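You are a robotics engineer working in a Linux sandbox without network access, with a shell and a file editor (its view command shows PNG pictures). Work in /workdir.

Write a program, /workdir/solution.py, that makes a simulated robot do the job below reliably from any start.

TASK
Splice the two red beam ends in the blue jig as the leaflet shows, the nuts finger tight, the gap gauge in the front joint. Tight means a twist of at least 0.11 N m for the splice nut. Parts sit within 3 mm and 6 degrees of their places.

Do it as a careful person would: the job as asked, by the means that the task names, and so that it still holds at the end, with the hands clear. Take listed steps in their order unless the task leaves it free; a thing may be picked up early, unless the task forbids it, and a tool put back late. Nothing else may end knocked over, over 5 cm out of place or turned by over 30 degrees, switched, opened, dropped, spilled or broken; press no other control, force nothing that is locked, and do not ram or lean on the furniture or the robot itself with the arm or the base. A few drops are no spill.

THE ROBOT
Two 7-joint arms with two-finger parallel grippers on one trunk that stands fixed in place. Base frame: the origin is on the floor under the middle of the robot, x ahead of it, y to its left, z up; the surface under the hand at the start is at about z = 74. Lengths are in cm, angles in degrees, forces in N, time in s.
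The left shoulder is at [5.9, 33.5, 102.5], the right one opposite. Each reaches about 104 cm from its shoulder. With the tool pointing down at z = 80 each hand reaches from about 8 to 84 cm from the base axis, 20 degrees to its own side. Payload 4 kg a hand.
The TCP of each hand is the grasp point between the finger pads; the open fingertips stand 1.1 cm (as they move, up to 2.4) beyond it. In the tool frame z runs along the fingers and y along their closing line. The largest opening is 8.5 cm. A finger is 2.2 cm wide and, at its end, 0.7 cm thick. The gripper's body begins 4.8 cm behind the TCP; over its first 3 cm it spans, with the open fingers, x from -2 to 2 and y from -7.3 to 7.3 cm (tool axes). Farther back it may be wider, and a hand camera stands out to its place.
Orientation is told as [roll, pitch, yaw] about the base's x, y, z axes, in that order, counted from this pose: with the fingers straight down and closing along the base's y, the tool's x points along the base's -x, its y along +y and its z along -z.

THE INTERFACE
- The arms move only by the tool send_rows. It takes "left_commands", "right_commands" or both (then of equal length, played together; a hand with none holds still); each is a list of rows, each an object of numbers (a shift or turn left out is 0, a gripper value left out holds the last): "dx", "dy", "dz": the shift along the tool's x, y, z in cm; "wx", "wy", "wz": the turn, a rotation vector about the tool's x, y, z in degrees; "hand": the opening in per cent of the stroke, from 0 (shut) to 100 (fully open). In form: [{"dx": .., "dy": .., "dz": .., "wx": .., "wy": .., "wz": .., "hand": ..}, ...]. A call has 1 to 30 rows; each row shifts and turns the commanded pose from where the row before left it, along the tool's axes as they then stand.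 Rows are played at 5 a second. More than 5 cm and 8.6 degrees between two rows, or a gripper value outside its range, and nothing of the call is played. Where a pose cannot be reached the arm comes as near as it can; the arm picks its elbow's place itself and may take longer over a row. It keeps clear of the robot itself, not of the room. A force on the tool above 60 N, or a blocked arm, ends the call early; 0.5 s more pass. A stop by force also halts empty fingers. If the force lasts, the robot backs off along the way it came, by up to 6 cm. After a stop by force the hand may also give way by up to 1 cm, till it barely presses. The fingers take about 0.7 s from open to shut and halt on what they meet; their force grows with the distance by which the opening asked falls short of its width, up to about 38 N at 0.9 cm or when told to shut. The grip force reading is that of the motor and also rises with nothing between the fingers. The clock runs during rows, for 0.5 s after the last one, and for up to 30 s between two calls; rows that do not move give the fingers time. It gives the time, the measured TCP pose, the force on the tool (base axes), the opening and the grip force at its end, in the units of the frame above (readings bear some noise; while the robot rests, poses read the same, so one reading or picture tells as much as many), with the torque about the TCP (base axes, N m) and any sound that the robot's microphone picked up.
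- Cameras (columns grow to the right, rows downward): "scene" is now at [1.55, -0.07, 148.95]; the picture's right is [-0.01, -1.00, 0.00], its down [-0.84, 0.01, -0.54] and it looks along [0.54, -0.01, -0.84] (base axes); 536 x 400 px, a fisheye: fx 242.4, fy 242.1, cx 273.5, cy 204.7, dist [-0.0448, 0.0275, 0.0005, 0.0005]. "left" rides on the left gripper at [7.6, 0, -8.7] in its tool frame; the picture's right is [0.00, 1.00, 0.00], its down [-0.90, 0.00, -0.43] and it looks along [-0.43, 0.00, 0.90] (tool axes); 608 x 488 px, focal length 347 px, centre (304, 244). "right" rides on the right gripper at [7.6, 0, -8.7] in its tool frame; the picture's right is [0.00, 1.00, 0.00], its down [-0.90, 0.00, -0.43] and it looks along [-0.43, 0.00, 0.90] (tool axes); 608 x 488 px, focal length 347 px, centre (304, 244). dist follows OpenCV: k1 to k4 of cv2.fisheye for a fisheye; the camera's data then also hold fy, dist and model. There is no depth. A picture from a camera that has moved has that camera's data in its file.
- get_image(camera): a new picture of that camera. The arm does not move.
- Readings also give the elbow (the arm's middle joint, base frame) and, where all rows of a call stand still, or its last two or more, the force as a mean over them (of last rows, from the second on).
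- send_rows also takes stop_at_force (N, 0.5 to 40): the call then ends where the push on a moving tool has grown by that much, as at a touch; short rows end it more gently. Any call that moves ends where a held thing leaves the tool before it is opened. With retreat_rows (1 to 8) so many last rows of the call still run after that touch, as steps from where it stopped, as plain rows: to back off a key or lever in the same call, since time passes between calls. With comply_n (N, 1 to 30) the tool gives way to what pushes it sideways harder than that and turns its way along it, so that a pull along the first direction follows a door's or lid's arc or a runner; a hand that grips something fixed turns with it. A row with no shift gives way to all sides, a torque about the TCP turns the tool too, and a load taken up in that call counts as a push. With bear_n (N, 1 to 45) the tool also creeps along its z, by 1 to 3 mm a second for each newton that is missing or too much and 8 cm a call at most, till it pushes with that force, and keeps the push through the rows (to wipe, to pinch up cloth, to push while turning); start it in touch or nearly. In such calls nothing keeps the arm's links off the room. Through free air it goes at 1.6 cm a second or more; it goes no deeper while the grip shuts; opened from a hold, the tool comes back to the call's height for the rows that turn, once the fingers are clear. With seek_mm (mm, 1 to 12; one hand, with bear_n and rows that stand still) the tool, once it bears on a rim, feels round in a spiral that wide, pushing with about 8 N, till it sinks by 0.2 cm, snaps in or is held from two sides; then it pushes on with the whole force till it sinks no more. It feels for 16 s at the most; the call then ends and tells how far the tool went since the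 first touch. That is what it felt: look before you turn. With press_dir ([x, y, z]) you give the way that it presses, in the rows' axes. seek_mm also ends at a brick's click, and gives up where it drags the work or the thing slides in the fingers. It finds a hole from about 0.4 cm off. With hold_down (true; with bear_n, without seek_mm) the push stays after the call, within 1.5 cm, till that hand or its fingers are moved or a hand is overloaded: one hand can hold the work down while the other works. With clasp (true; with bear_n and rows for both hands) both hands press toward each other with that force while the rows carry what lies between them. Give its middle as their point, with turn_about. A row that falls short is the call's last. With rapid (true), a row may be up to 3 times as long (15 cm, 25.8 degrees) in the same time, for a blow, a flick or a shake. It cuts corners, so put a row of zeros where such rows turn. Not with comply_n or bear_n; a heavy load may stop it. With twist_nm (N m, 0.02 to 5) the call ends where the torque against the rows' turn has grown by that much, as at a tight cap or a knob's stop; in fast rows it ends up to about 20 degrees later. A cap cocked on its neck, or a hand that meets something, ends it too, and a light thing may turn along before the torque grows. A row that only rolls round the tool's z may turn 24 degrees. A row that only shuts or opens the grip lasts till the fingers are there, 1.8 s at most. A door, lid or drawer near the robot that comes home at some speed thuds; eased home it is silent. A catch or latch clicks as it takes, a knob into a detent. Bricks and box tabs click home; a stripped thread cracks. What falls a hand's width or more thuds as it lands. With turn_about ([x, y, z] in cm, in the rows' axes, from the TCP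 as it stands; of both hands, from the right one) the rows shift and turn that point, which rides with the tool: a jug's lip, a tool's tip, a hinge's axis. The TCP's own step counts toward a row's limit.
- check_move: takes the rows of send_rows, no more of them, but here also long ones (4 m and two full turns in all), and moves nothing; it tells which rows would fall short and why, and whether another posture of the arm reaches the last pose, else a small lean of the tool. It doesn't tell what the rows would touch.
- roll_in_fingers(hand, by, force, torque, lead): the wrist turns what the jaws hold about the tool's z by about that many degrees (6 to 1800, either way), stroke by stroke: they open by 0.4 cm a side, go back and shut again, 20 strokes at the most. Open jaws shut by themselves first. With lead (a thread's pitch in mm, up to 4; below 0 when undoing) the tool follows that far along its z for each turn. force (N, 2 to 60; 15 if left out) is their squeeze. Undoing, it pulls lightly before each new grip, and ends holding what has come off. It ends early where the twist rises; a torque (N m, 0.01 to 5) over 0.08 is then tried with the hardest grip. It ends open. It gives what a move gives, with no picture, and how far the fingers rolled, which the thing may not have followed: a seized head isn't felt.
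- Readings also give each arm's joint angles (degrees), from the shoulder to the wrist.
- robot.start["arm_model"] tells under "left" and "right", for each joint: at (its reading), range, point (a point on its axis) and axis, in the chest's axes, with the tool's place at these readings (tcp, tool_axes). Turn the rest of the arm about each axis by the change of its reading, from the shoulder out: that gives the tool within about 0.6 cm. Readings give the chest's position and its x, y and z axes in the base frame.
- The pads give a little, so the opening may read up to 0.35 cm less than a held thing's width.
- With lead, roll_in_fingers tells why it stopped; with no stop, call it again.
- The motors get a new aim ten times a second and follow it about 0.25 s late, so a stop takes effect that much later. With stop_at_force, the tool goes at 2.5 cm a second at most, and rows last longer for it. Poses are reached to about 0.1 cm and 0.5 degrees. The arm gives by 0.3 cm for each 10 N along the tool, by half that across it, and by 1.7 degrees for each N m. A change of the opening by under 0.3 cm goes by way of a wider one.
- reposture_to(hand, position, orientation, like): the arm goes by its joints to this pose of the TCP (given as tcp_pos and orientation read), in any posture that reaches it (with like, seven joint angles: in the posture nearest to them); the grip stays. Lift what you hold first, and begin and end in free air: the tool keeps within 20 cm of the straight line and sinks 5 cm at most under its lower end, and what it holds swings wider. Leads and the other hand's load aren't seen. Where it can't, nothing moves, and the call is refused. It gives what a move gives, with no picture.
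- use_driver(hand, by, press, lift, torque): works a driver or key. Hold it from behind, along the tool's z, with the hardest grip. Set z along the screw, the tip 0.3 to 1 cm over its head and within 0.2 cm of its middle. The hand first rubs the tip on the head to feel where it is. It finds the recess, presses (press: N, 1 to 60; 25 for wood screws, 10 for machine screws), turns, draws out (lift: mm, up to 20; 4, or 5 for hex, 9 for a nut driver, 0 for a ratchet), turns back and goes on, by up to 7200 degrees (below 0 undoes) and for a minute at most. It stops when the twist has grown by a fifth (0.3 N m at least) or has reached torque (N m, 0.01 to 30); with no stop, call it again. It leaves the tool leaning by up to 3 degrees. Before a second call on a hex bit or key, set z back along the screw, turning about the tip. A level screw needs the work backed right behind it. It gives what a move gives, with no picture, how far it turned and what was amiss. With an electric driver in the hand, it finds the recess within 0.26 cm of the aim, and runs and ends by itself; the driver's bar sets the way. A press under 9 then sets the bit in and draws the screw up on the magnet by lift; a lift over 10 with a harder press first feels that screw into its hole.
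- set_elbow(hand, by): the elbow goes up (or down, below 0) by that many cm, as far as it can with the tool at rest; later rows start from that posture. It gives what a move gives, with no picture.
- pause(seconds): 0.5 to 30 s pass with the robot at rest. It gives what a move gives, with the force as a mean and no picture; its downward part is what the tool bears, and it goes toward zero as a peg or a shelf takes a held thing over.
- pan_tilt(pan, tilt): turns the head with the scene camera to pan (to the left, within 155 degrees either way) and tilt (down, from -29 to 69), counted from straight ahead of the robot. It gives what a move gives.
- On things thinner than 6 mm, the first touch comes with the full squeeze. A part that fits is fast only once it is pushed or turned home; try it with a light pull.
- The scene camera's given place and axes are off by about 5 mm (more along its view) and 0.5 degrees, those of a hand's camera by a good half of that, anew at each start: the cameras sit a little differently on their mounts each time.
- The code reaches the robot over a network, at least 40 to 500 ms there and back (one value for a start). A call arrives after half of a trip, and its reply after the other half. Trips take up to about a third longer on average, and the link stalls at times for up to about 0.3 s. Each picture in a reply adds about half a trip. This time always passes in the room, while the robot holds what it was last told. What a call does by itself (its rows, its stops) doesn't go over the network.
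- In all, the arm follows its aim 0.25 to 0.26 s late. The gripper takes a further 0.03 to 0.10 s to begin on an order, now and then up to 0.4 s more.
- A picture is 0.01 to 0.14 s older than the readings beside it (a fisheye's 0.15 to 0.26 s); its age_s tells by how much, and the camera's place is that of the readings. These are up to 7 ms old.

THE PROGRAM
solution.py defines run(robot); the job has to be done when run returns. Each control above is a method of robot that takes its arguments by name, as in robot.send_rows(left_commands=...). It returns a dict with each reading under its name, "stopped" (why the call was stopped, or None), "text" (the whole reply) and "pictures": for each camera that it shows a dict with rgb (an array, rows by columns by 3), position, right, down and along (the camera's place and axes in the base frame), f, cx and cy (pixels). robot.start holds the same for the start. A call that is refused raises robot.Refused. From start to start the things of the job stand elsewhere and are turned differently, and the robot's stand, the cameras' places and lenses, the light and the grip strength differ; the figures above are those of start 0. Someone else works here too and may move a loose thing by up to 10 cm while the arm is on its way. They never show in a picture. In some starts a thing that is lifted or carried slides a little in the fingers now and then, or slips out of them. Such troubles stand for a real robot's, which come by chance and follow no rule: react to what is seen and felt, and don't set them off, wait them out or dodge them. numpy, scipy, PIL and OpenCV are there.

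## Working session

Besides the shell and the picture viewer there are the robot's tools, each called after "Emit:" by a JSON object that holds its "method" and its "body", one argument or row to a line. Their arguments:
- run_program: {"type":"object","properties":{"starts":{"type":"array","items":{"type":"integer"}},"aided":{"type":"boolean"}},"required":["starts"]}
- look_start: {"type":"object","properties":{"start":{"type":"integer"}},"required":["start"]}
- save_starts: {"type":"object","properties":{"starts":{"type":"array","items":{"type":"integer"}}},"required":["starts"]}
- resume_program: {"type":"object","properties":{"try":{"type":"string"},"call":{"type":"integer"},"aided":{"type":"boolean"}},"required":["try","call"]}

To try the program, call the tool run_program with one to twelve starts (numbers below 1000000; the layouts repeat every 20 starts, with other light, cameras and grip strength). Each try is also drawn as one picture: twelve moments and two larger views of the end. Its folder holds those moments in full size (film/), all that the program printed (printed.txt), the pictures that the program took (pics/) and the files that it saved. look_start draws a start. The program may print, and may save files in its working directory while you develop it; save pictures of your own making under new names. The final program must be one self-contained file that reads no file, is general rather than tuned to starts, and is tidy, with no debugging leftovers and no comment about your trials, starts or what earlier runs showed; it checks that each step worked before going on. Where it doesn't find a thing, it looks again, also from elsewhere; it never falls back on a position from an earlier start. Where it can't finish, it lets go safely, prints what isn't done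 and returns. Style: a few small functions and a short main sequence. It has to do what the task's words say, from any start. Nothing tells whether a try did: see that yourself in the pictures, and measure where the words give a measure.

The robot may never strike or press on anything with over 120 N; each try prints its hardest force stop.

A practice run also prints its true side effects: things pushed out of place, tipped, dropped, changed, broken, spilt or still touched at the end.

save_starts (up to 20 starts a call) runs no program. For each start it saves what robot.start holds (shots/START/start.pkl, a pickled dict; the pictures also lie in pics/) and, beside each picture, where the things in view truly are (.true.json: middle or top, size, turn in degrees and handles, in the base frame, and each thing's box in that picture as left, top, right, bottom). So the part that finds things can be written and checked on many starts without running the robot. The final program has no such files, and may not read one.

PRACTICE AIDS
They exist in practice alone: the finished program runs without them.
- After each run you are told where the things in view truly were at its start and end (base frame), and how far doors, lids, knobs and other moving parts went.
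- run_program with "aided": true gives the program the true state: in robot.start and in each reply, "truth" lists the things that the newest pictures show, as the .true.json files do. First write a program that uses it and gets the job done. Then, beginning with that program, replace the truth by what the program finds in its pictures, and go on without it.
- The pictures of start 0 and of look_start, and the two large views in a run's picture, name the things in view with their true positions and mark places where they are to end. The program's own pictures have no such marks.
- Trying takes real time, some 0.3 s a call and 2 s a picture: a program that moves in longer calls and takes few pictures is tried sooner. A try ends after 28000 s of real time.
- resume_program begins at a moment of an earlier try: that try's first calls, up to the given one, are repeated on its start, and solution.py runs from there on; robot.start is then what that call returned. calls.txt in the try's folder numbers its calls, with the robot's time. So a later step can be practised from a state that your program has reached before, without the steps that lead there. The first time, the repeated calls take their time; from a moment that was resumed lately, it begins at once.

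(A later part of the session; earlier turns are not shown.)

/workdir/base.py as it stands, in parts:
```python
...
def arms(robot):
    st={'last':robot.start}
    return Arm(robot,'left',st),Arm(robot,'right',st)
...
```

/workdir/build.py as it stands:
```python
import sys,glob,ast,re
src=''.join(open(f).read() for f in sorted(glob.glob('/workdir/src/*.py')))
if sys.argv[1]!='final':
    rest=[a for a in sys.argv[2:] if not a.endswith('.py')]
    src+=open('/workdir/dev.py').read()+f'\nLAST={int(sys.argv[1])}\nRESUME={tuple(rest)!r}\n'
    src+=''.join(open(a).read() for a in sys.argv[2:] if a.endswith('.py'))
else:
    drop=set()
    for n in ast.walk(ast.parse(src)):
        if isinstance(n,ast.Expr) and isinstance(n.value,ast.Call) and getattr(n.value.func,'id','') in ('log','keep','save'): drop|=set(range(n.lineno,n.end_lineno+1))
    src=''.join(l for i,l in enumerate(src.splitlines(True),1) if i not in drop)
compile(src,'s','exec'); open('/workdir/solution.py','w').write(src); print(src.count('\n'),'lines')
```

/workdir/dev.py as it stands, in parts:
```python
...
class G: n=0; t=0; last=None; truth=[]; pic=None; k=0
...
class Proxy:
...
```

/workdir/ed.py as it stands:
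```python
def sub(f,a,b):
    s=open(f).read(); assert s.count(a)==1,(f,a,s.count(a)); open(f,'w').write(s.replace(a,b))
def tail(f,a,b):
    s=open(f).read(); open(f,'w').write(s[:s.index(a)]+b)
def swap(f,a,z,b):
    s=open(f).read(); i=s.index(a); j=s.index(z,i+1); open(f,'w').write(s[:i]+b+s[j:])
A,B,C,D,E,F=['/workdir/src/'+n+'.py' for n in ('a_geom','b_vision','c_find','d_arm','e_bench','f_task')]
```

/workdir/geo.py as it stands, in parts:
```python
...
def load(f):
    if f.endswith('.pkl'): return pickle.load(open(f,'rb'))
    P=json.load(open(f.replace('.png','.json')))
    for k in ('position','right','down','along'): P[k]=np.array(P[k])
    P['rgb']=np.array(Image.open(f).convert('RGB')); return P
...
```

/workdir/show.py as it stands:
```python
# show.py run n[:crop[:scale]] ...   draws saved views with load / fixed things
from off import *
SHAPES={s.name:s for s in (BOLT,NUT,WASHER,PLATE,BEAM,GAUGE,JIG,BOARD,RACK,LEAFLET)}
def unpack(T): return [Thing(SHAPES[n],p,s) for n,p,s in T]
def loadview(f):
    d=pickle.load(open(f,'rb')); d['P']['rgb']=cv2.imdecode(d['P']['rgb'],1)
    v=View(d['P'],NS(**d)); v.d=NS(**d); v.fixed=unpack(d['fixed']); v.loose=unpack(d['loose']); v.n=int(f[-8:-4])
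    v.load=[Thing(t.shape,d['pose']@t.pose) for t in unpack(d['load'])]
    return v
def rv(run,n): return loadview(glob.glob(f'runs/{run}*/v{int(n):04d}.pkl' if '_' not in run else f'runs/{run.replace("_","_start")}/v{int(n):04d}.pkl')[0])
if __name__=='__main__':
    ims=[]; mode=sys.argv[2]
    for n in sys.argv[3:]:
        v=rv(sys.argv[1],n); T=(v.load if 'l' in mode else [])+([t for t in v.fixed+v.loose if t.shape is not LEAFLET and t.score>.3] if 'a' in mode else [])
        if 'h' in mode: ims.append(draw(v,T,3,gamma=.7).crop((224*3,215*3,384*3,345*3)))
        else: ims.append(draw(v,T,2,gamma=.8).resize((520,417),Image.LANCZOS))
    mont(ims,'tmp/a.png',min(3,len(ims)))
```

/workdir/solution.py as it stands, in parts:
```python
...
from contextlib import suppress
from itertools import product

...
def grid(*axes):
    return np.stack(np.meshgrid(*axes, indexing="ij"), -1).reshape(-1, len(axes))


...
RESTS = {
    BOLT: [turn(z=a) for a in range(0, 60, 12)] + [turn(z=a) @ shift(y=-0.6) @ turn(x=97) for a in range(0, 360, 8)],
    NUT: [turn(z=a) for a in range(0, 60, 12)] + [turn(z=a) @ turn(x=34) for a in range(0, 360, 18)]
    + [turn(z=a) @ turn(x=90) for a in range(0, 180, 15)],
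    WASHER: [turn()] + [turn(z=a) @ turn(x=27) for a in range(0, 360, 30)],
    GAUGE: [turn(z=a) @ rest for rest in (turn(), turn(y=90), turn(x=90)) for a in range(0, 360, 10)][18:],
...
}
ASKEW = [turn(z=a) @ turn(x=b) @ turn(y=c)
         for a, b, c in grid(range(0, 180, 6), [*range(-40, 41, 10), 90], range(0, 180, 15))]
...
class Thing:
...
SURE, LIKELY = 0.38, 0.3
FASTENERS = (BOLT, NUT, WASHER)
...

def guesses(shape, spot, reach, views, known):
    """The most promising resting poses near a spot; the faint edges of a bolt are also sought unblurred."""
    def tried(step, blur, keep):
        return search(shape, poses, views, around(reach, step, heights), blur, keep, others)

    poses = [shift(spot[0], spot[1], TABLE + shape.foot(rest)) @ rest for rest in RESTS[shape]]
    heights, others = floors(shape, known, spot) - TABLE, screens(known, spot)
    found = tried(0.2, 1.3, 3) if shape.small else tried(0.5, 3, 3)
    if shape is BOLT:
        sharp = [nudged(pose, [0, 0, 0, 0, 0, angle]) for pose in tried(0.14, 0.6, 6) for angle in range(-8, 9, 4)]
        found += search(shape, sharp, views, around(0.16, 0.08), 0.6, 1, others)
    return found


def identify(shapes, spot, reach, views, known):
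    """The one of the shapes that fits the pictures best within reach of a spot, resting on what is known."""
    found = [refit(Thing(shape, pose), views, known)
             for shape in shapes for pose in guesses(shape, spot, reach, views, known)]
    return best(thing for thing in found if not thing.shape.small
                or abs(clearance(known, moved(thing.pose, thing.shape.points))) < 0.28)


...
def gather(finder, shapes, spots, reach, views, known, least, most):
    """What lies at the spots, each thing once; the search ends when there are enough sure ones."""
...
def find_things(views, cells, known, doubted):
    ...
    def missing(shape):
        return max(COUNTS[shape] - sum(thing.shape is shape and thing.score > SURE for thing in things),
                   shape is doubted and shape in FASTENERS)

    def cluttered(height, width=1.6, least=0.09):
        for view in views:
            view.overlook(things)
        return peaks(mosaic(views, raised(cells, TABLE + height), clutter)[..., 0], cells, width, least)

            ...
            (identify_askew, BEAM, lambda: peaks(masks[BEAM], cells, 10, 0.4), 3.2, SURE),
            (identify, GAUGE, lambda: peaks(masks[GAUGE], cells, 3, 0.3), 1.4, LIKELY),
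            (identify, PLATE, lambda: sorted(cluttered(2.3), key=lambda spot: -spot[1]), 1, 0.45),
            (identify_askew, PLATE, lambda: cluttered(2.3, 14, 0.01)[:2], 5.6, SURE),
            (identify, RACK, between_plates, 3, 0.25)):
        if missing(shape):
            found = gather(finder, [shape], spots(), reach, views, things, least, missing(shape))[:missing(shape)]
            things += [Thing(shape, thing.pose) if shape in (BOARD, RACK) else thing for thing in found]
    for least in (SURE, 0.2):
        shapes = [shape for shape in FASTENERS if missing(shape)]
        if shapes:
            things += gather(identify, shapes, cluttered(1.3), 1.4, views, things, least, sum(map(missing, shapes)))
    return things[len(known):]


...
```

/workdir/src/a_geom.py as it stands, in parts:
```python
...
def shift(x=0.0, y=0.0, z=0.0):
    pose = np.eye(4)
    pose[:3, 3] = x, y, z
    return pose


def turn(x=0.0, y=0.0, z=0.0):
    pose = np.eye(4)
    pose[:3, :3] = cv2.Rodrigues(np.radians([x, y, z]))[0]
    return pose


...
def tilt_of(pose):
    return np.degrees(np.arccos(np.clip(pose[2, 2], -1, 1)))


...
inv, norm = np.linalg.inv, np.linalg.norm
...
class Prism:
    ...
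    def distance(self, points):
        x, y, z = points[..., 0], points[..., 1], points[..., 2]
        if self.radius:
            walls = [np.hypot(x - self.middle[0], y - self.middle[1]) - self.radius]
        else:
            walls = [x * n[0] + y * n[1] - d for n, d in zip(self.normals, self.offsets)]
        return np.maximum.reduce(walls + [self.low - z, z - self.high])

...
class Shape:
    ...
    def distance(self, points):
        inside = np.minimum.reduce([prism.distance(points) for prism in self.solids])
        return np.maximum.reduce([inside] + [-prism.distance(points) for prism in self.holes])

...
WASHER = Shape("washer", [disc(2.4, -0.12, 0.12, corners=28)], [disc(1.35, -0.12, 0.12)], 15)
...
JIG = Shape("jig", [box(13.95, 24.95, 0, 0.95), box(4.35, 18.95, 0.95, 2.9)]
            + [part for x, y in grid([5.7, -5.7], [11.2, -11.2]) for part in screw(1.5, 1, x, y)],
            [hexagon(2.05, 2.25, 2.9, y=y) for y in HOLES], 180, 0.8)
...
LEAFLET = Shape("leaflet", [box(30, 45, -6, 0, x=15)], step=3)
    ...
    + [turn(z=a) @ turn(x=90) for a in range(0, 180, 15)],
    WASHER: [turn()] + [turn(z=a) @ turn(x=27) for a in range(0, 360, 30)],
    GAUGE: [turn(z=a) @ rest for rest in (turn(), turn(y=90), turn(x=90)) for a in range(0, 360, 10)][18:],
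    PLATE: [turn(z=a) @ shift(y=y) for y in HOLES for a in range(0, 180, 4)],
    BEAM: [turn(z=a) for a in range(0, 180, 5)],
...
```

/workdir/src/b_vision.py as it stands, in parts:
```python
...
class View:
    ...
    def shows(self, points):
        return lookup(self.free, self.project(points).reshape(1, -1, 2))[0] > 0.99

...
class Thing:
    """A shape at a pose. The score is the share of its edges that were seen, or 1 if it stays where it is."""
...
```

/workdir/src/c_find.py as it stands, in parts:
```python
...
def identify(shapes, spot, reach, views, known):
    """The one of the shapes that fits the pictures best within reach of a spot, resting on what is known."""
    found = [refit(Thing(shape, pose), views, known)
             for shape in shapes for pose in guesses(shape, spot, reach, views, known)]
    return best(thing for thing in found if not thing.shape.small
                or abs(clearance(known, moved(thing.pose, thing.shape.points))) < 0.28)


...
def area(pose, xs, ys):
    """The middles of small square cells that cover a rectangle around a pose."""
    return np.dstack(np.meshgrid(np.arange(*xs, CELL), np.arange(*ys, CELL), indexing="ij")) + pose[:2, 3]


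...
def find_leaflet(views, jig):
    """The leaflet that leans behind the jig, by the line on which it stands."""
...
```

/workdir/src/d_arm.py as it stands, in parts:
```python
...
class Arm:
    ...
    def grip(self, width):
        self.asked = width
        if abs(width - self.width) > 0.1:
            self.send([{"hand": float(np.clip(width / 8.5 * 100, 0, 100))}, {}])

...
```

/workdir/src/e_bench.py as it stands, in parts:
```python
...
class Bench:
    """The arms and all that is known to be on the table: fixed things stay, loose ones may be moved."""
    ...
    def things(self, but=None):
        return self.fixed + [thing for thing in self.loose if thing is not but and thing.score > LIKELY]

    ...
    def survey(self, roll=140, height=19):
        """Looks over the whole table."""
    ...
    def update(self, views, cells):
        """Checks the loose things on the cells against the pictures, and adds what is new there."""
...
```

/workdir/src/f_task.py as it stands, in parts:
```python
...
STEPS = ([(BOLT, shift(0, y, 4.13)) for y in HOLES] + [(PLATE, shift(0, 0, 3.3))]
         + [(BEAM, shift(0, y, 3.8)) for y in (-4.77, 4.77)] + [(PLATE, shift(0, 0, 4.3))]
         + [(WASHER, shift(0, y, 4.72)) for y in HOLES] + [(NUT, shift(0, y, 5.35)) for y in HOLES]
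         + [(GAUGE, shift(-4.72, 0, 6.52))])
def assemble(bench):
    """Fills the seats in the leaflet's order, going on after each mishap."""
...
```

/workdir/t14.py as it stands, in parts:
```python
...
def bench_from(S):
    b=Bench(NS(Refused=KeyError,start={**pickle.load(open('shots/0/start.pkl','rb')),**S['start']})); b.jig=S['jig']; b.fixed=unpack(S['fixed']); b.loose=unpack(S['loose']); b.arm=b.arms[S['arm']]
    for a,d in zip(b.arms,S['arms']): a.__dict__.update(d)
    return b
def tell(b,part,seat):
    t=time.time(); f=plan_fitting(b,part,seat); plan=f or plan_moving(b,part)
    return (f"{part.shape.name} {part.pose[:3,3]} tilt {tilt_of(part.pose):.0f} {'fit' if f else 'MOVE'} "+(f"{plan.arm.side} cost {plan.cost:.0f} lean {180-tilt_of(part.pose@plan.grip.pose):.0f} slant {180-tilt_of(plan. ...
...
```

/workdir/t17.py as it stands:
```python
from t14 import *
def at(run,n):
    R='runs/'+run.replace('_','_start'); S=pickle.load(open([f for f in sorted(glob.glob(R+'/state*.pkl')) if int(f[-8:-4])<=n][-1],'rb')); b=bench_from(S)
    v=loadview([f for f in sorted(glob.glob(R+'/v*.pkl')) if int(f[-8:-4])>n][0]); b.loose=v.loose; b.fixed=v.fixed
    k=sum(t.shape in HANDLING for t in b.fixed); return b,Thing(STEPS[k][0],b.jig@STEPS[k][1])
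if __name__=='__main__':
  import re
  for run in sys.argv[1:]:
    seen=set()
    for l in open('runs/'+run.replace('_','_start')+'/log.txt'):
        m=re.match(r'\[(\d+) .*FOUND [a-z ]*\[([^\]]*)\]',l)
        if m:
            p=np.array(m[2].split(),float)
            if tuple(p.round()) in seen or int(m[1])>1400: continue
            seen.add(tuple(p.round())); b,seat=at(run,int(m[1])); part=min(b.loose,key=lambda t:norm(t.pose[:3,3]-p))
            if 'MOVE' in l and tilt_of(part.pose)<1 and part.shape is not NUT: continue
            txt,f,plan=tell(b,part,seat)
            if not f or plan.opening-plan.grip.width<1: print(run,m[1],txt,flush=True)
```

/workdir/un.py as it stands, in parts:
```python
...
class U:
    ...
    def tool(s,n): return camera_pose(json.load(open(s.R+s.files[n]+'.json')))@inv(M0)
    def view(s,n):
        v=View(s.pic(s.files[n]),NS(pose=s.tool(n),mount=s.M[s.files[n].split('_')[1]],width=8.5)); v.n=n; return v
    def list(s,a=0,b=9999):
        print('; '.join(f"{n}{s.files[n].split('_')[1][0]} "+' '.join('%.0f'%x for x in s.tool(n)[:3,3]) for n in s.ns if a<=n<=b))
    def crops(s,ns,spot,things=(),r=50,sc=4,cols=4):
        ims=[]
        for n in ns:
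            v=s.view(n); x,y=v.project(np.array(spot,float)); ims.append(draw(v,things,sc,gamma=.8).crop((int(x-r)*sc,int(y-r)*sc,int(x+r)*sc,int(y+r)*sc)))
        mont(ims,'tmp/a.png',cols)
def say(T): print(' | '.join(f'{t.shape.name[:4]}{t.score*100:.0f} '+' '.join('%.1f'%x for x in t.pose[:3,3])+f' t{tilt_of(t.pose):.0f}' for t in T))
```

View /workdir/runs/026_start71/film.png

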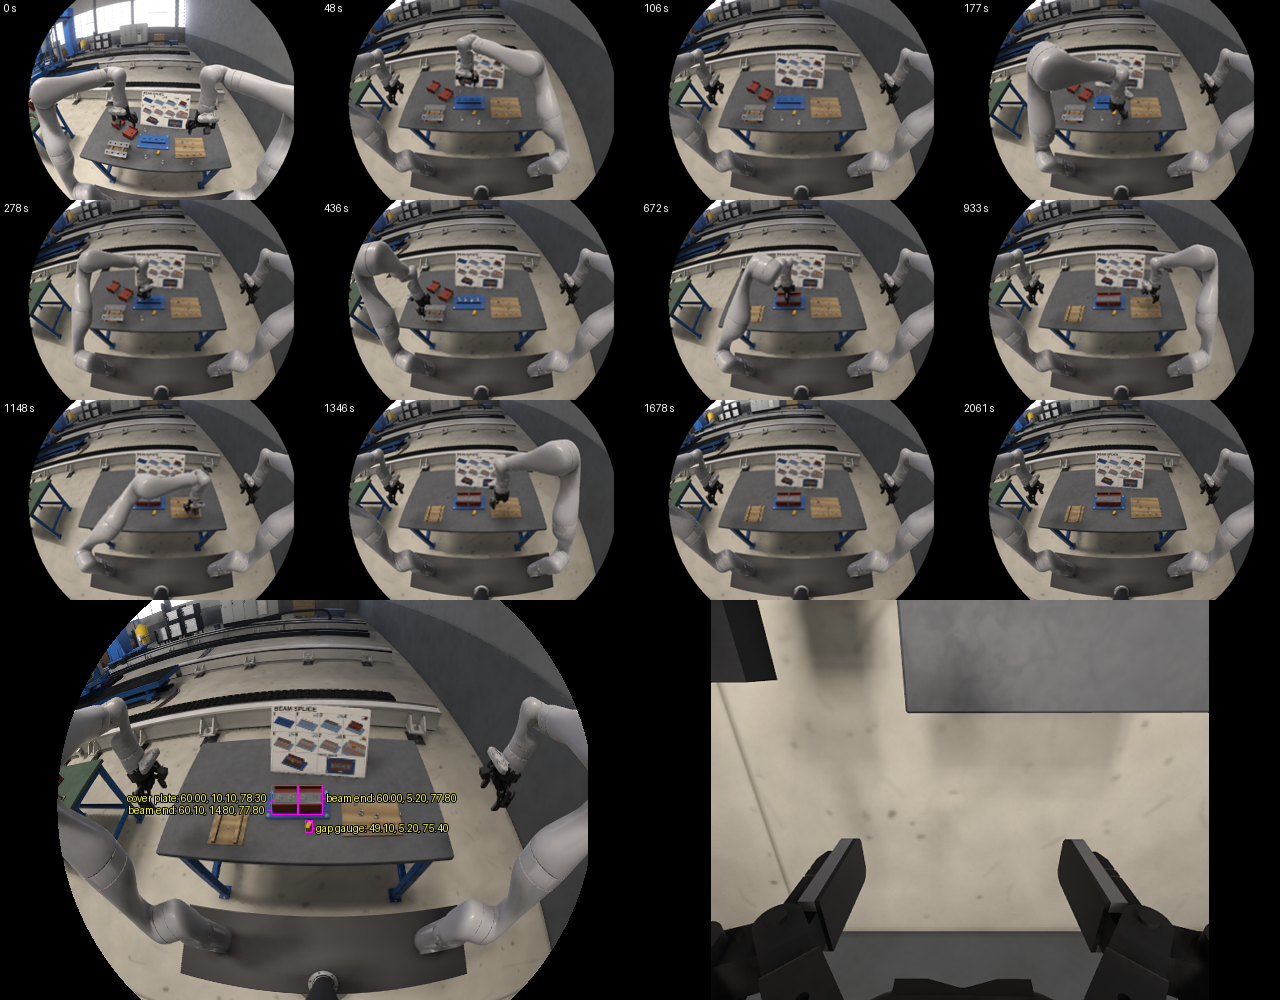

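```bash
cd /workdir && export OMP_NUM_THREADS=1 OPENBLAS_NUM_THREADS=1; cat t14.py | head -20; python - <<'E'
from un import *
u=U('026_71'); spot=np.array([64.2,28.1,75.1])
ns=[n for n in u.ns if n>500 and norm(u.tool(n)[:3,3]-spot)<30]
ns=[n for n in ns if u.view(n).shows(spot[None])[0]]
print(ns)
ns=sorted(sorted(ns[-40:],key=lambda n:norm(u.view(n).pose[:3,3]-spot))[:12]); print(ns)
u.crops(ns,spot,r=35)
E
```

```text
from show import *
import lay
cv2.setNumThreads(1)
log=lambda *a:None
def bench_from(S):
    b=Bench(NS(Refused=KeyError,start={**pickle.load(open('shots/0/start.pkl','rb')),**S['start']})); b.jig=S['jig']; b.fixed=unpack(S['fixed']); b.loose=unpack(S['loose']); b.arm=b.arms[S['arm']]
    for a,d in zip(b.arms,S['arms']): a.__dict__.update(d)
    return b
def tell(b,part,seat):
    t=time.time(); f=plan_fitting(b,part,seat); plan=f or plan_moving(b,part)
    return (f"{part.shape.name} {part.pose[:3,3]} tilt {tilt_of(part.pose):.0f} {'fit' if f else 'MOVE'} "+(f"{plan.arm.side} cost {plan.cost:.0f} lean {180-tilt_of(part.pose@plan.grip.pose):.0f} slant {180-tilt_of(plan.grip.pose):.0f} yaw {yaw_of(part.pose@plan.grip.pose):.0f} w {plan.grip.width:.1f}/{plan.opening:.1f} at {inv(plan.grip.pose)[:3,3]} rest {tilt_of(plan.goal):.0f}" if plan else 'NONE')+f' {time.time()-t:.0f}s'),f,plan
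if __name__=='__main__':
  for r in (0,4,17):
    R=f'runs/011_start{r}'; S=pickle.load(open(max(glob.glob(R+'/state*.pkl'),key=lambda f:int(f.split('state')[1][:-4])),'rb')); b=bench_from(S)
    v=loadview(sorted(glob.glob(R+'/v*.pkl'))[-1]); b.loose=v.loose
    for p in b.loose:
        if p.shape is NUT and p.score>.3: print(r,'%.2f'%p.score,tell(b,p,Thing(NUT,b.jig@STEPS[15][1]))[0])
[528, 532, 535, 538, 541, 646, 658, 661, 689, 702, 818, 823, 826, 839, 842, 845, 956, 959, 962, 1016, 1025, 1028, 1031, 1034, 1037, 1040, 1043, 1046, 1049, 1062, 1065, 1068, 1077, 1080]
[538, 541, 646, 839, 842, 959, 1025, 1028, 1031, 1034, 1040, 1080]
```

View /workdir/tmp/a.png

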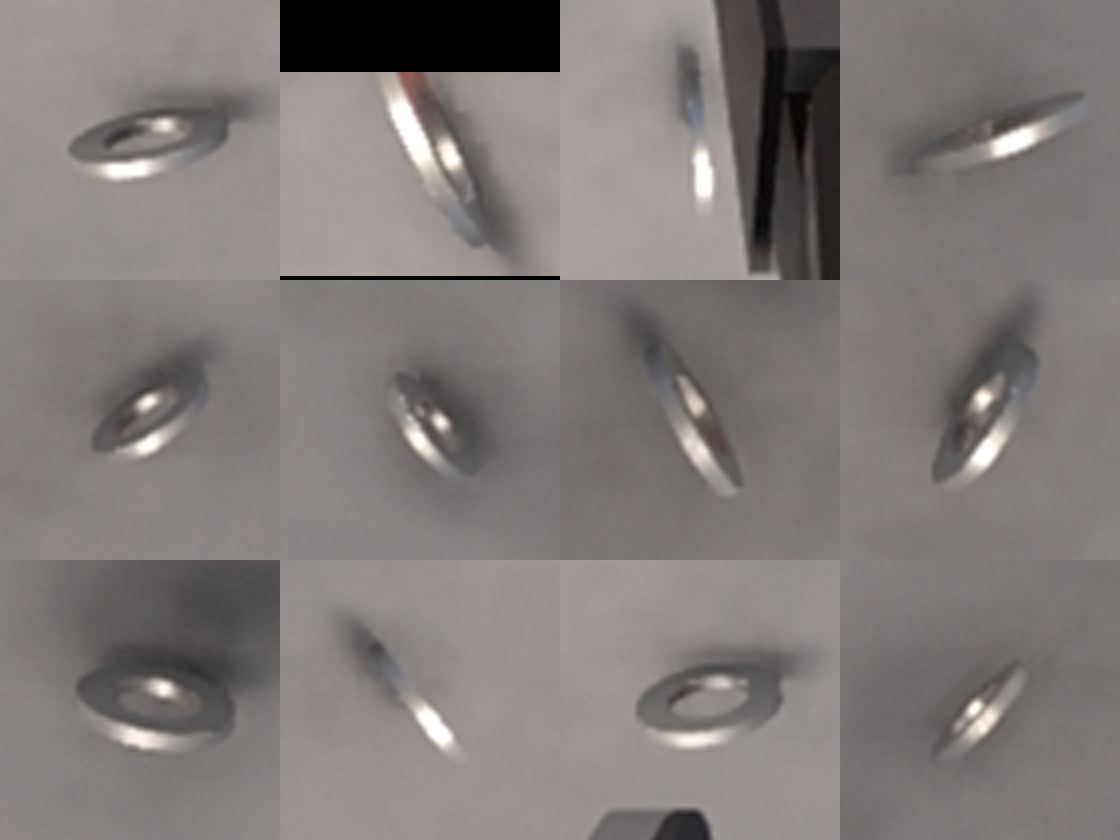

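```bash
cd /workdir && export OMP_NUM_THREADS=1 OPENBLAS_NUM_THREADS=1; cat t31.py; cat show.py | head -20; python - <<'E'
from ed import *
sub(A,'''    WASHER: [turn()] + [turn(z=a) @ turn(x=27) for a in range(0, 360, 30)],
''','''    WASHER: [turn()] + [turn(z=a) @ turn(x=27) for a in range(0, 360, 30)]
    + [turn(z=a) @ turn(x=90) for a in range(0, 180, 12)],
''')
E
python build.py final
cat > t35.py <<'E'
from un import *
u=U('026_71'); spot=np.array([64.2,28.1,75.1]); u.list(1010,1085)
fixed=[Thing(JIG,u.jig)]+[Thing(s,u.jig@p) for s,p in STEPS[:11]]
for ns in ([1025,1028,1031],[1034,1037,1040],[839,842,845],[535,538,541],[646,658,661]):
    V=[u.view(n) for n in ns]
    t=identify([WASHER],spot+[.4,-.3,.4],1.4,V,fixed); say([t]); print(t.pose[:3,2].round(2))
    if ns[0]==1025: part=t
b=Bench(NS(Refused=KeyError,start=pickle.load(open('shots/0/start.pkl','rb')))); b.jig=u.jig; b.fixed=fixed; b.loose=[part]; b.arm=b.arms[0]
for k in range(4):
    s,f,plan=tell(b,part,Thing(WASHER,u.jig@STEPS[11][1])); print(s); b.gripped.append(part.pose@plan.grip.pose)
E
python t35.py
```

```text
# regression: first surveys and close inspections, against truth
from t17 import *
import collections
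for R in sorted(glob.glob('runs/019_*')+glob.glob('runs/015_*'))[int(sys.argv[1])::2]:
    S=pickle.load(open(sorted(glob.glob(R+'/state*.pkl'))[0],'rb')); b=bench_from(S); t0=time.time()
    V=[v for v in map(loadview,[f for f in sorted(glob.glob(R+'/v*.pkl')) if int(f[-8:-4])<=S['n']]) if 'calibrate' not in v.d.by]
    truth={(T['name'],tuple(np.round(T['centre']))):T for v in V for T in v.d.truth}.values()
    def judge(L):
        ok=[t for t in L if any(t.shape.name in T['name'] and norm(T['centre']-t.pose[:3,3])<.35 for T in truth)]
        return f"{len(ok)} min {min(t.score for t in ok):.2f} false {[t.shape.name[:4]+'%.0f'%(t.score*100) for t in L if t not in ok and t.score>.28]}"
    old=judge(b.loose); b.fixed=b.fixed[:1]+find_leaflet(V,b.jig); b.loose=[]; b.update(V,area(b.jig,(-22,28),(-55,55)))
    print(R[-2:],old,'->',judge(b.loose),'%.0fs'%(time.time()-t0),flush=True)
# show.py run n[:crop[:scale]] ...   draws saved views with load / fixed things
from off import *
SHAPES={s.name:s for s in (BOLT,NUT,WASHER,PLATE,BEAM,GAUGE,JIG,BOARD,RACK,LEAFLET)}
def unpack(T): return [Thing(SHAPES[n],p,s) for n,p,s in T]
def loadview(f):
    d=pickle.load(open(f,'rb')); d['P']['rgb']=cv2.imdecode(d['P']['rgb'],1)
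    v=View(d['P'],NS(**d)); v.d=NS(**d); v.fixed=unpack(d['fixed']); v.loose=unpack(d['loose']); v.n=int(f[-8:-4])
    v.load=[Thing(t.shape,d['pose']@t.pose) for t in unpack(d['load'])]
    return v
def rv(run,n): return loadview(glob.glob(f'runs/{run}*/v{int(n):04d}.pkl' if '_' not in run else f'runs/{run.replace("_","_start")}/v{int(n):04d}.pkl')[0])
if __name__=='__main__':
    ims=[]; mode=sys.argv[2]
    for n in sys.argv[3:]:
        v=rv(sys.argv[1],n); T=(v.load if 'l' in mode else [])+([t for t in v.fixed+v.loose if t.shape is not LEAFLET and t.score>.3] if 'a' in mode else [])
        if 'h' in mode: ims.append(draw(v,T,3,gamma=.7).crop((224*3,215*3,384*3,345*3)))
        else: ims.append(draw(v,T,2,gamma=.8).resize((520,417),Image.LANCZOS))
    mont(ims,'tmp/a.png',min(3,len(ims)))
1315 lines
1010l 43 30 86; 1013l 43 30 86; 1016l 52 40 87; 1019l 52 40 87; 1022l 52 40 87; 1025l 65 28 85; 1028l 65 28 85; 1031l 65 28 85; 1034l 65 18 87; 1037l 65 18 87; 1040l 65 18 87; 1043l 63 16 90; 1046l 63 16 90; 1049l 64 16 90; 1053l 46 40 88; 1056l 46 40 88; 1059l 46 40 88; 1062l 48 16 90; 1065l 48 29 90; 1068l 48 42 90; 1071l 48 55 90; 1074l 67 55 90; 1077l 67 42 90; 1080l 67 29 90; 1083l 67 16 90
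wash39 64.2 27.9 75.2 t89
[-0.91  0.42  0.01]
wash39 64.2 28.0 75.1 t90
[ 0.91 -0.41  0.  ]
wash32 64.3 27.7 75.3 t83
[-0.87  0.47  0.12]
wash32 64.5 27.9 75.1 t85
[-0.98  0.18  0.09]
wash20 63.6 27.1 75.0 t87
[-0.99  0.14  0.05]
washer [64.22 27.95 75.19] tilt 89 MOVE left cost -12 lean 48 slant 41 yaw -25 w 2.4/3.7 at [ 0.  -0.   2.3] rest 0 25s
washer [64.22 27.95 75.19] tilt 89 MOVE left cost 13 lean 48 slant 41 yaw -25 w 2.4/3.7 at [ 0.  -0.   2.3] rest 0 27s
washer [64.22 27.95 75.19] tilt 89 MOVE left cost 16 lean 0 slant 89 yaw 65 w 2.4/3.7 at [0.  0.  1.8] rest 89 24s
washer [64.22 27.95 75.19] tilt 89 MOVE left cost 18 lean 0 slant 89 yaw 155 w 2.4/3.7 at [0.  0.  1.8] rest 89 21s
```

```bash
cd /workdir && export OMP_NUM_THREADS=1 OPENBLAS_NUM_THREADS=1; cat dev.py; sed -n 515,560p runs/026_start71/calls.txt | cut -c1-120; (python t31.py 0 > tmp/r0.txt 2>&1 &) ; python t31.py 1 > tmp/r1.txt 2>&1; sleep 20; cat tmp/r0.txt tmp/r1.txt
```

```text
# ================= DEV
import pickle,glob,time,traceback,sys
np.set_printoptions(suppress=True,precision=2,linewidth=200)
SHAPES={s.name:s for s in (BOLT,NUT,WASHER,PLATE,BEAM,GAUGE,JIG,BOARD,RACK,LEAFLET)}
class G: n=0; t=0; last=None; truth=[]; pic=None; k=0
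def log(*a):
    s=' '.join('%.2f'%x if isinstance(x,(float,np.floating)) else str(x) for x in a)
    open('log.txt','a').write(f'[{G.n} {G.t:.0f}s] {s}\n')
class Proxy:
    def __init__(s,r): s.r=r; s.start=r.start; s.Refused=r.Refused
    def __getattr__(s,name):
        def call(**k):
            rep=getattr(s.r,name)(**k); G.n+=1; G.t=rep.get('time',G.t); G.last=rep
            if name=='get_image': G.truth=rep.get('truth',[]); G.pic=list(rep['pictures'].values())[0]
            open('replies.txt','a').write(f'## {G.n} {name} {({a:(b if "commands" not in a else (len(b),b[0])) for a,b in k.items()})}\n{rep["text"] if name!="get_image" else ""}\n')
            if rep.get('stopped') and 'stop_at_force' not in k: log('  stopped:',rep['stopped'])
            return rep
        return call
def pack(T): return [(t.shape.name,t.pose,t.score) for t in T]
def unpack(T): return [Thing(SHAPES[n],p,s) for n,p,s in T]
_look=Arm.look
def look(arm):
    v=_look(arm); v.n=G.n
    P=dict(G.pic); P['rgb']=cv2.imencode('.png',P['rgb'])[1]
    pickle.dump(dict(P=P,side=arm.side,mount=arm.mount,pose=arm.pose,width=arm.width,truth=G.truth,by=[f.name for f in traceback.extract_stack()[-6:-1]],
        load=pack([arm.load] if arm.load else []),fixed=pack(G.b.fixed),loose=pack(G.b.loose)),open(f'v{G.n:04d}.pkl','wb'))
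    return v
Arm.look=look
def keep(arm,view,thing=None):
    pose=thing.pose if thing else arm.pose@arm.load.pose; sh=(thing or arm.load).shape
    for T in G.truth:
        if sh.name in T['name'] and norm(pose[:3,3]-T['centre'])<2: log('   truth-believed',T['centre']-pose[:3,3],'yaw',float(wrap(T['yaw']+90-yaw_of(pose),sh.period)),'tilt',T['tilt'])
def save(b):
    pickle.dump(dict(n=G.n,jig=b.jig,fixed=pack(b.fixed),loose=pack(b.loose),arm=b.arms.index(b.arm),
        arms=[dict(mount=a.mount,pose=a.pose,width=a.width) for a in b.arms],start=b.robot.start),open(f'state{G.n:04d}.pkl','wb'))
    k=sum(t.shape in HANDLING for t in b.fixed); log('=== STATE',k,'cpu %.0f'%time.process_time(),'wall %.0f'%(time.time()-G.t0))
    if k>=LAST: raise StopIteration
_find_jig,_survey,_run=Bench.find_jig,Bench.survey,run
def find_jig(b):
    G.b=b
    if not RESUME: return _find_jig(b)
    S=G.S; G.n=S['n']; b.jig=S['jig']; b.fixed=unpack(S['fixed']); b.loose=unpack(S['loose']); b.arm=b.arms[S['arm']]
    for a,d in zip(b.arms,S['arms']): a.__dict__.update(d)
    Thing.__eq__=lambda a,c: a is c or isinstance(c,Thing) and a.shape is c.shape and a.score==c.score==1 and norm(a.pose-c.pose)<.1
def survey(b,*a):
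    if a or not RESUME: _survey(b,*a)
    log('SURVEY',a,' '.join(f'{t.shape.name[:4]}{t.score*100:.0f}' for t in b.fixed+b.loose if .25<t.score and (t.score<1 or not a)))
    if not a and not RESUME: log('jig',b.jig[:2,3],yaw_of(b.jig)); save(b)
Bench.find_jig,Bench.survey=find_jig,survey
def run(robot):
    robot=Proxy(robot); G.t0=time.time(); cv2.setNumThreads(1)
    if RESUME:
        G.S=pickle.load(open(f'/workdir/runs/{RESUME[0]}/state{int(RESUME[1]):04d}.pkl','rb')); robot.start=G.S['start']
    try: _run(robot); log('END')
    except StopIteration: pass
    except Exception: log(traceback.format_exc()); print(traceback.format_exc()[-400:])
515 950.6 s send_rows
516 952.1 s send_rows
517 953.5 s send_rows
518 954.9 s send_rows
519 956.7 s send_rows
520 958.2 s send_rows
521 960.1 s send_rows
522 961.7 s send_rows
523 963.1 s send_rows
524 964.5 s send_rows
525 966.6 s send_rows
526 968.0 s send_rows
527 970.0 s send_rows
528 971.5 s send_rows
529 972.9 s send_rows
530 974.5 s send_rows
531 975.9 s send_rows
532 977.5 s send_rows
533 979.2 s send_rows
534 980.6 s send_rows
535 982.0 s send_rows
536 985.0 s send_rows
537 987.8 s send_rows
538 988.8 s send_rows
539 989.1 s get_image
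540 991.6 s send_rows
541 995.5 s send_rows
542 996.8 s send_rows
543 998.2 s send_rows
544 999.6 s send_rows
545 1000.9 s send_rows
546 1002.9 s send_rows
547 1005.3 s send_rows
548 1006.3 s send_rows
549 1006.7 s get_image
550 1009.9 s send_rows
551 1011.0 s send_rows
552 1011.3 s get_image
553 1014.5 s send_rows
554 1015.4 s send_rows
555 1015.8 s get_image
556 1022.8 s send_rows
557 1024.4 s reposture_to
558 1028.6 s send_rows
559 1029.6 s send_rows
560 1029.9 s get_image
20 16 min 0.44 false ['nut50'] -> 16 min 0.44 false ['nut50'] 33s
23 16 min 0.41 false [] -> 17 min 0.35 false [] 45s
27 17 min 0.48 false [] -> 17 min 0.48 false ['wash45', 'wash42'] 31s
32 17 min 0.46 false [] -> 17 min 0.46 false [] 31s
34 17 min 0.49 false [] -> 17 min 0.49 false [] 15s
37 16 min 0.31 false ['nut38'] -> 16 min 0.36 false ['wash57', 'nut38'] 42s
22 17 min 0.49 false [] -> 17 min 0.49 false [] 15s
26 17 min 0.38 false [] -> 17 min 0.38 false [] 29s
30 17 min 0.44 false ['nut47'] -> 17 min 0.44 false ['nut47'] 31s
35 17 min 0.49 false [] -> 17 min 0.49 false [] 14s
21 17 min 0.46 false [] -> 17 min 0.46 false [] 27s
24 17 min 0.34 false ['nut40'] -> 17 min 0.38 false ['wash41', 'nut40'] 33s
28 17 min 0.26 false [] -> 16 min 0.38 false ['wash44', 'wash40', 'wash40'] 45s
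33 17 min 0.34 false [] -> 17 min 0.43 false ['wash46'] 43s
36 17 min 0.50 false [] -> 17 min 0.50 false [] 13s
39 17 min 0.52 false [] -> 17 min 0.52 false [] 15s
25 17 min 0.49 false [] -> 17 min 0.49 false [] 15s
29 17 min 0.51 false [] -> 17 min 0.51 false [] 16s
31 17 min 0.43 false [] -> 17 min 0.43 false [] 32s
38 17 min 0.51 false [] -> 17 min 0.51 false [] 14s
t5 17 min 0.50 false [] -> 17 min 0.50 false [] 14s
56 17 min 0.48 false [] -> 17 min 0.48 false [] 13s
```

```bash
cd /workdir && export OMP_NUM_THREADS=1 OPENBLAS_NUM_THREADS=1; cat > t36.py <<'E'
from t17 import *
ims=[]
for R in [glob.glob(f'runs/01[59]_start{k}')[0] for k in (27,37,24,28,33)]:
    S=pickle.load(open(sorted(glob.glob(R+'/state*.pkl'))[0],'rb')); b=bench_from(S)
    V=[v for v in map(loadview,[f for f in sorted(glob.glob(R+'/v*.pkl')) if int(f[-8:-4])<=S['n']]) if 'calibrate' not in v.d.by]
    b.fixed=b.fixed[:1]+find_leaflet(V,b.jig); b.loose=[]; b.update(V,area(b.jig,(-22,28),(-55,55)))
    for t in b.loose:
        if t.shape is WASHER and tilt_of(t.pose)>50 and t.score>.28:
            p=t.pose[:3,3]; o=min((o for o in b.things(but=t)),key=lambda o:o.distance(p))
            print(R[-2:],'%.2f'%t.score,(p-b.jig[:3,3]).round(1),round(tilt_of(t.pose)),o.shape.name,'%.1f'%o.distance(p),flush=True)
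E
python t36.py
```

```text
27 0.45 [-9.7 24.9  1.7] 71 cover plate 0.3
27 0.42 [-9.8 28.2  1.7] 72 cover plate 0.3
37 0.57 [-9.6 24.7  1.5] 70 cover plate 0.5
24 0.41 [ 15.8 -13.9   1.1] 70 leaflet 0.8
28 0.44 [-9.8 24.7  1.9] 70 cover plate 0.3
28 0.40 [-18.7 -30.4   1. ] 73 board 4.2
28 0.40 [-9.7 33.6  1.8] 76 cover plate 0.2
33 0.46 [-9.9 24.8  2.1] 70 cover plate 0.4
```

```bash
cd /workdir && export OMP_NUM_THREADS=1 OPENBLAS_NUM_THREADS=1; python - <<'E'
from ed import *
sub(A,'''    WASHER: [turn()] + [turn(z=a) @ turn(x=27) for a in range(0, 360, 30)]
    + [turn(z=a) @ turn(x=90) for a in range(0, 180, 12)],
''','''    WASHER: [turn()] + [turn(z=a) @ turn(x=27) for a in range(0, 360, 30)],
''')
sub(A,'''ASKEW = [''','''ON_EDGE = {WASHER: [turn(z=a) @ turn(x=b) for a, b in grid(range(0, 180, 12), [65, 90, 115])]}
ASKEW = [''')
sub(A,'''from itertools import product''','''from functools import partial
from itertools import product''')
sub(C,'def guesses(shape, spot, reach, views, known):','def guesses(shape, rests, spot, reach, views, known):')
sub(C,'@ rest for rest in RESTS[shape]]','@ rest for rest in rests]')
sub(C,'def identify(shapes, spot, reach, views, known):','def identify(shapes, spot, reach, views, known, rests=RESTS):')
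sub(C,'guesses(shape, spot, reach, views, known)]','guesses(shape, rests[shape], spot, reach, views, known)]')
sub(C,'''    for least in (SURE, 0.2):
        shapes = [shape for shape in FASTENERS if missing(shape)]
        if shapes:
            things += gather(identify, shapes, cluttered(1.3), 1.4, views, things, least, sum(map(missing, shapes)))
''','''    for rests, least in ((RESTS, SURE), (ON_EDGE if doubted is WASHER else {}, LIKELY), (RESTS, 0.2)):
        finder, shapes = partial(identify, rests=rests), [kind for kind in FASTENERS if kind in rests and missing(kind)]
        if shapes:
            things += gather(finder, shapes, cluttered(1.3), 1.4, views, things, least, sum(map(missing, shapes)))
''')
E
python build.py final; awk 'length>120' solution.py; python - <<'E'
from un import *
u=U('026_71'); u.list(470,720)
calls=[int(l.split()[0]) for l in open('runs/026_start71/calls.txt') if 'get_image' in l]
print(len(calls),len(u.ns)); print([(n,c) for n,c in zip(u.ns,calls[1:]) if 590<n<720])
E
```

```text
1316 lines
494r 44 -2 81; 504r 44 -2 85; 507r 44 -2 85; 511r 44 -2 85; 516l 44 -2 81; 528l 60 17 89; 532l 60 17 89; 535l 60 17 89; 538l 60 17 88; 541l 60 17 88; 546r 58 -21 86; 549r 58 -22 86; 552r 58 -21 86; 556r 58 -21 82; 590r 44 -2 81; 600r 44 -2 85; 603r 44 -2 85; 606r 44 -2 85; 611l 44 -2 81; 646l 60 17 85; 658l 60 17 88; 661l 60 17 88; 666r 48 -21 87; 669r 49 -21 87; 672r 49 -21 87; 677l 49 -21 83; 689l 60 12 84; 702l 60 12 88; 705l 60 12 88; 710r 49 -11 87; 713r 49 -11 87; 716r 49 -11 87; 720r 49 -11 83
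252 251
[(600, 549), (603, 552), (606, 555), (611, 560), (646, 594), (658, 605), (661, 608), (666, 613), (669, 616), (672, 619), (677, 624), (689, 635), (702, 648), (705, 651), (710, 656), (713, 659), (716, 662)]
```

```bash
cd /workdir && cat > inj5.py <<'E'

def run(robot):
    robot=Proxy(robot); G.t0=time.time(); cv2.setNumThreads(1)
    S=pickle.load(open('/workdir/shots/11/start.pkl','rb')); now=robot.pause(seconds=.5)
    robot.start={**S,**now,'pictures':S['pictures']}
    b=G.b=Bench(robot); M,b.jig=pickle.load(open('/workdir/tmp/un_026_71.pkl','rb'))
    for a in b.arms: a.mount=M[a.side]
    b.arm=b.arms[0]
    Thing.__eq__=lambda a,c: a is c or isinstance(c,Thing) and a.shape is c.shape and a.score==c.score==1 and norm(a.pose-c.pose)<.1
    b.fixed=[Thing(LEAFLET, b.jig @ shift(10, y) @ turn(y=-63)) for y in (-15, 15)]+[Thing(JIG,b.jig)]+[Thing(s,b.jig@p) for s,p in STEPS[:9]]
    try: b.survey(); assemble(b)
    except StopIteration: pass
    except Exception: print(traceback.format_exc()[-600:])
E
ls shots | tr '\n' ' '; python build.py 12 inj5.py
```

```text
0 1 10 11 12 13 14 15 16 17 18 19 2 3 4 5 6 7 8 9 1409 lines
```

Emit:
{"method": "resume_program", "body": {
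  "try": "026_start71",
  "call": 608,
  "aided": true
}}

```text
start 71: the program ran to its end; ended at 3610 s after 1011 calls; force stops 0; side effects: none; picture: runs/027_start71/film.png
truly, at the start (base frame, cm): splice bolt middle [71.2, 18.2, 75.9], turned 131.0 degrees; splice washer middle [48.7, -11.0, 75.7], turned -90.0 degrees; splice bolt middle [44.9, 13.8, 75.9], turned -79.0 degrees; splice washer middle [58.4, -21.4, 74.9], turned -90.0 degrees; splice bolt middle [41.5, 1.7, 75.9], turned 57.0 degrees; splice washer middle [48.7, -21.0, 75.7], turned -90.0 degrees; splice bolt middle [40.9, -18.4, 75.9], turned 144.0 degrees; splice washer middle [61.1, -17.0, 74.9], turned -86.0 degrees; cover plate middle [44.0, 37.0, 76.3], turned -90.0 degrees; beam end middle [75.8, 44.3, 76.7], turned -115.0 degrees; cover plate middle [53.0, 37.0, 76.3], turned -90.0 degrees; beam end middle [66.0, 30.1, 76.7], turned -116.0 degrees; gap gauge middle [49.1, 5.2, 75.4], turned -22.0 degrees; splice nut middle [59.9, -12.8, 75.3], turned -97.0 degrees; splice nut middle [55.1, -14.6, 75.3], turned -65.0 degrees; splice nut middle [53.5, -20.3, 75.3], turned -34.0 degrees
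truly, at the end (base frame, cm): beam end middle [60.0, 5.2, 77.8], turned 90.0 degrees; cover plate middle [60.0, 10.0, 78.3], turned -90.0 degrees; beam end middle [60.1, 14.8, 77.8], turned -90.0 degrees; gap gauge middle [49.1, 5.2, 75.4], turned -22.0 degrees; splice nut middle [59.9, -12.8, 75.3], turned -97.0 degrees; splice nut middle [55.1, -14.6, 75.3], turned -65.0 degrees; splice nut middle [53.5, -20.3, 75.3], turned -34.0 degrees; splice nut middle [54.4, -30.7, 74.9], turned 161.0 degrees; leaflet middle [86.0, 1.9, 87.3], turned -96.0 degrees
Mishap: the washer does not sit right.
Mishap: the washer does not sit right.
Mishap: the washer is no longer there.
Mishap: the washer does not sit right.
Mishap: the washer is no longer there.
Mishap: the washer is no longer there.
Mishap: the washer is no longer there.
Mishap: the washer is no longer there.
Mishap: the fingers met something above the washer.
Mishap: the fingers met something above the washer.
Mishap: the washer is no longer there.
Mishap: the fingers missed the washer.
Mishap: the washer is no longer there.
Mishap: the washer is no longer there.
Mishap: the washer is no longer there.
Mishap: the washer is no longer there.
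Mishap: the washer is no longer there.
Mishap: the washer is no longer there.
Mishap: the washer slipped out of the fingers.
Mishap: the fingers met something above the washer.
Mishap: the washer is no longer there.
Mishap: the washer is no longer there.
Mishap: the washer is no longer there.
Mishap: the washer is no longer there.
Mishap: the washer is no longer there.
Mishap: the washer is no longer there.
No washer is to be seen.
```

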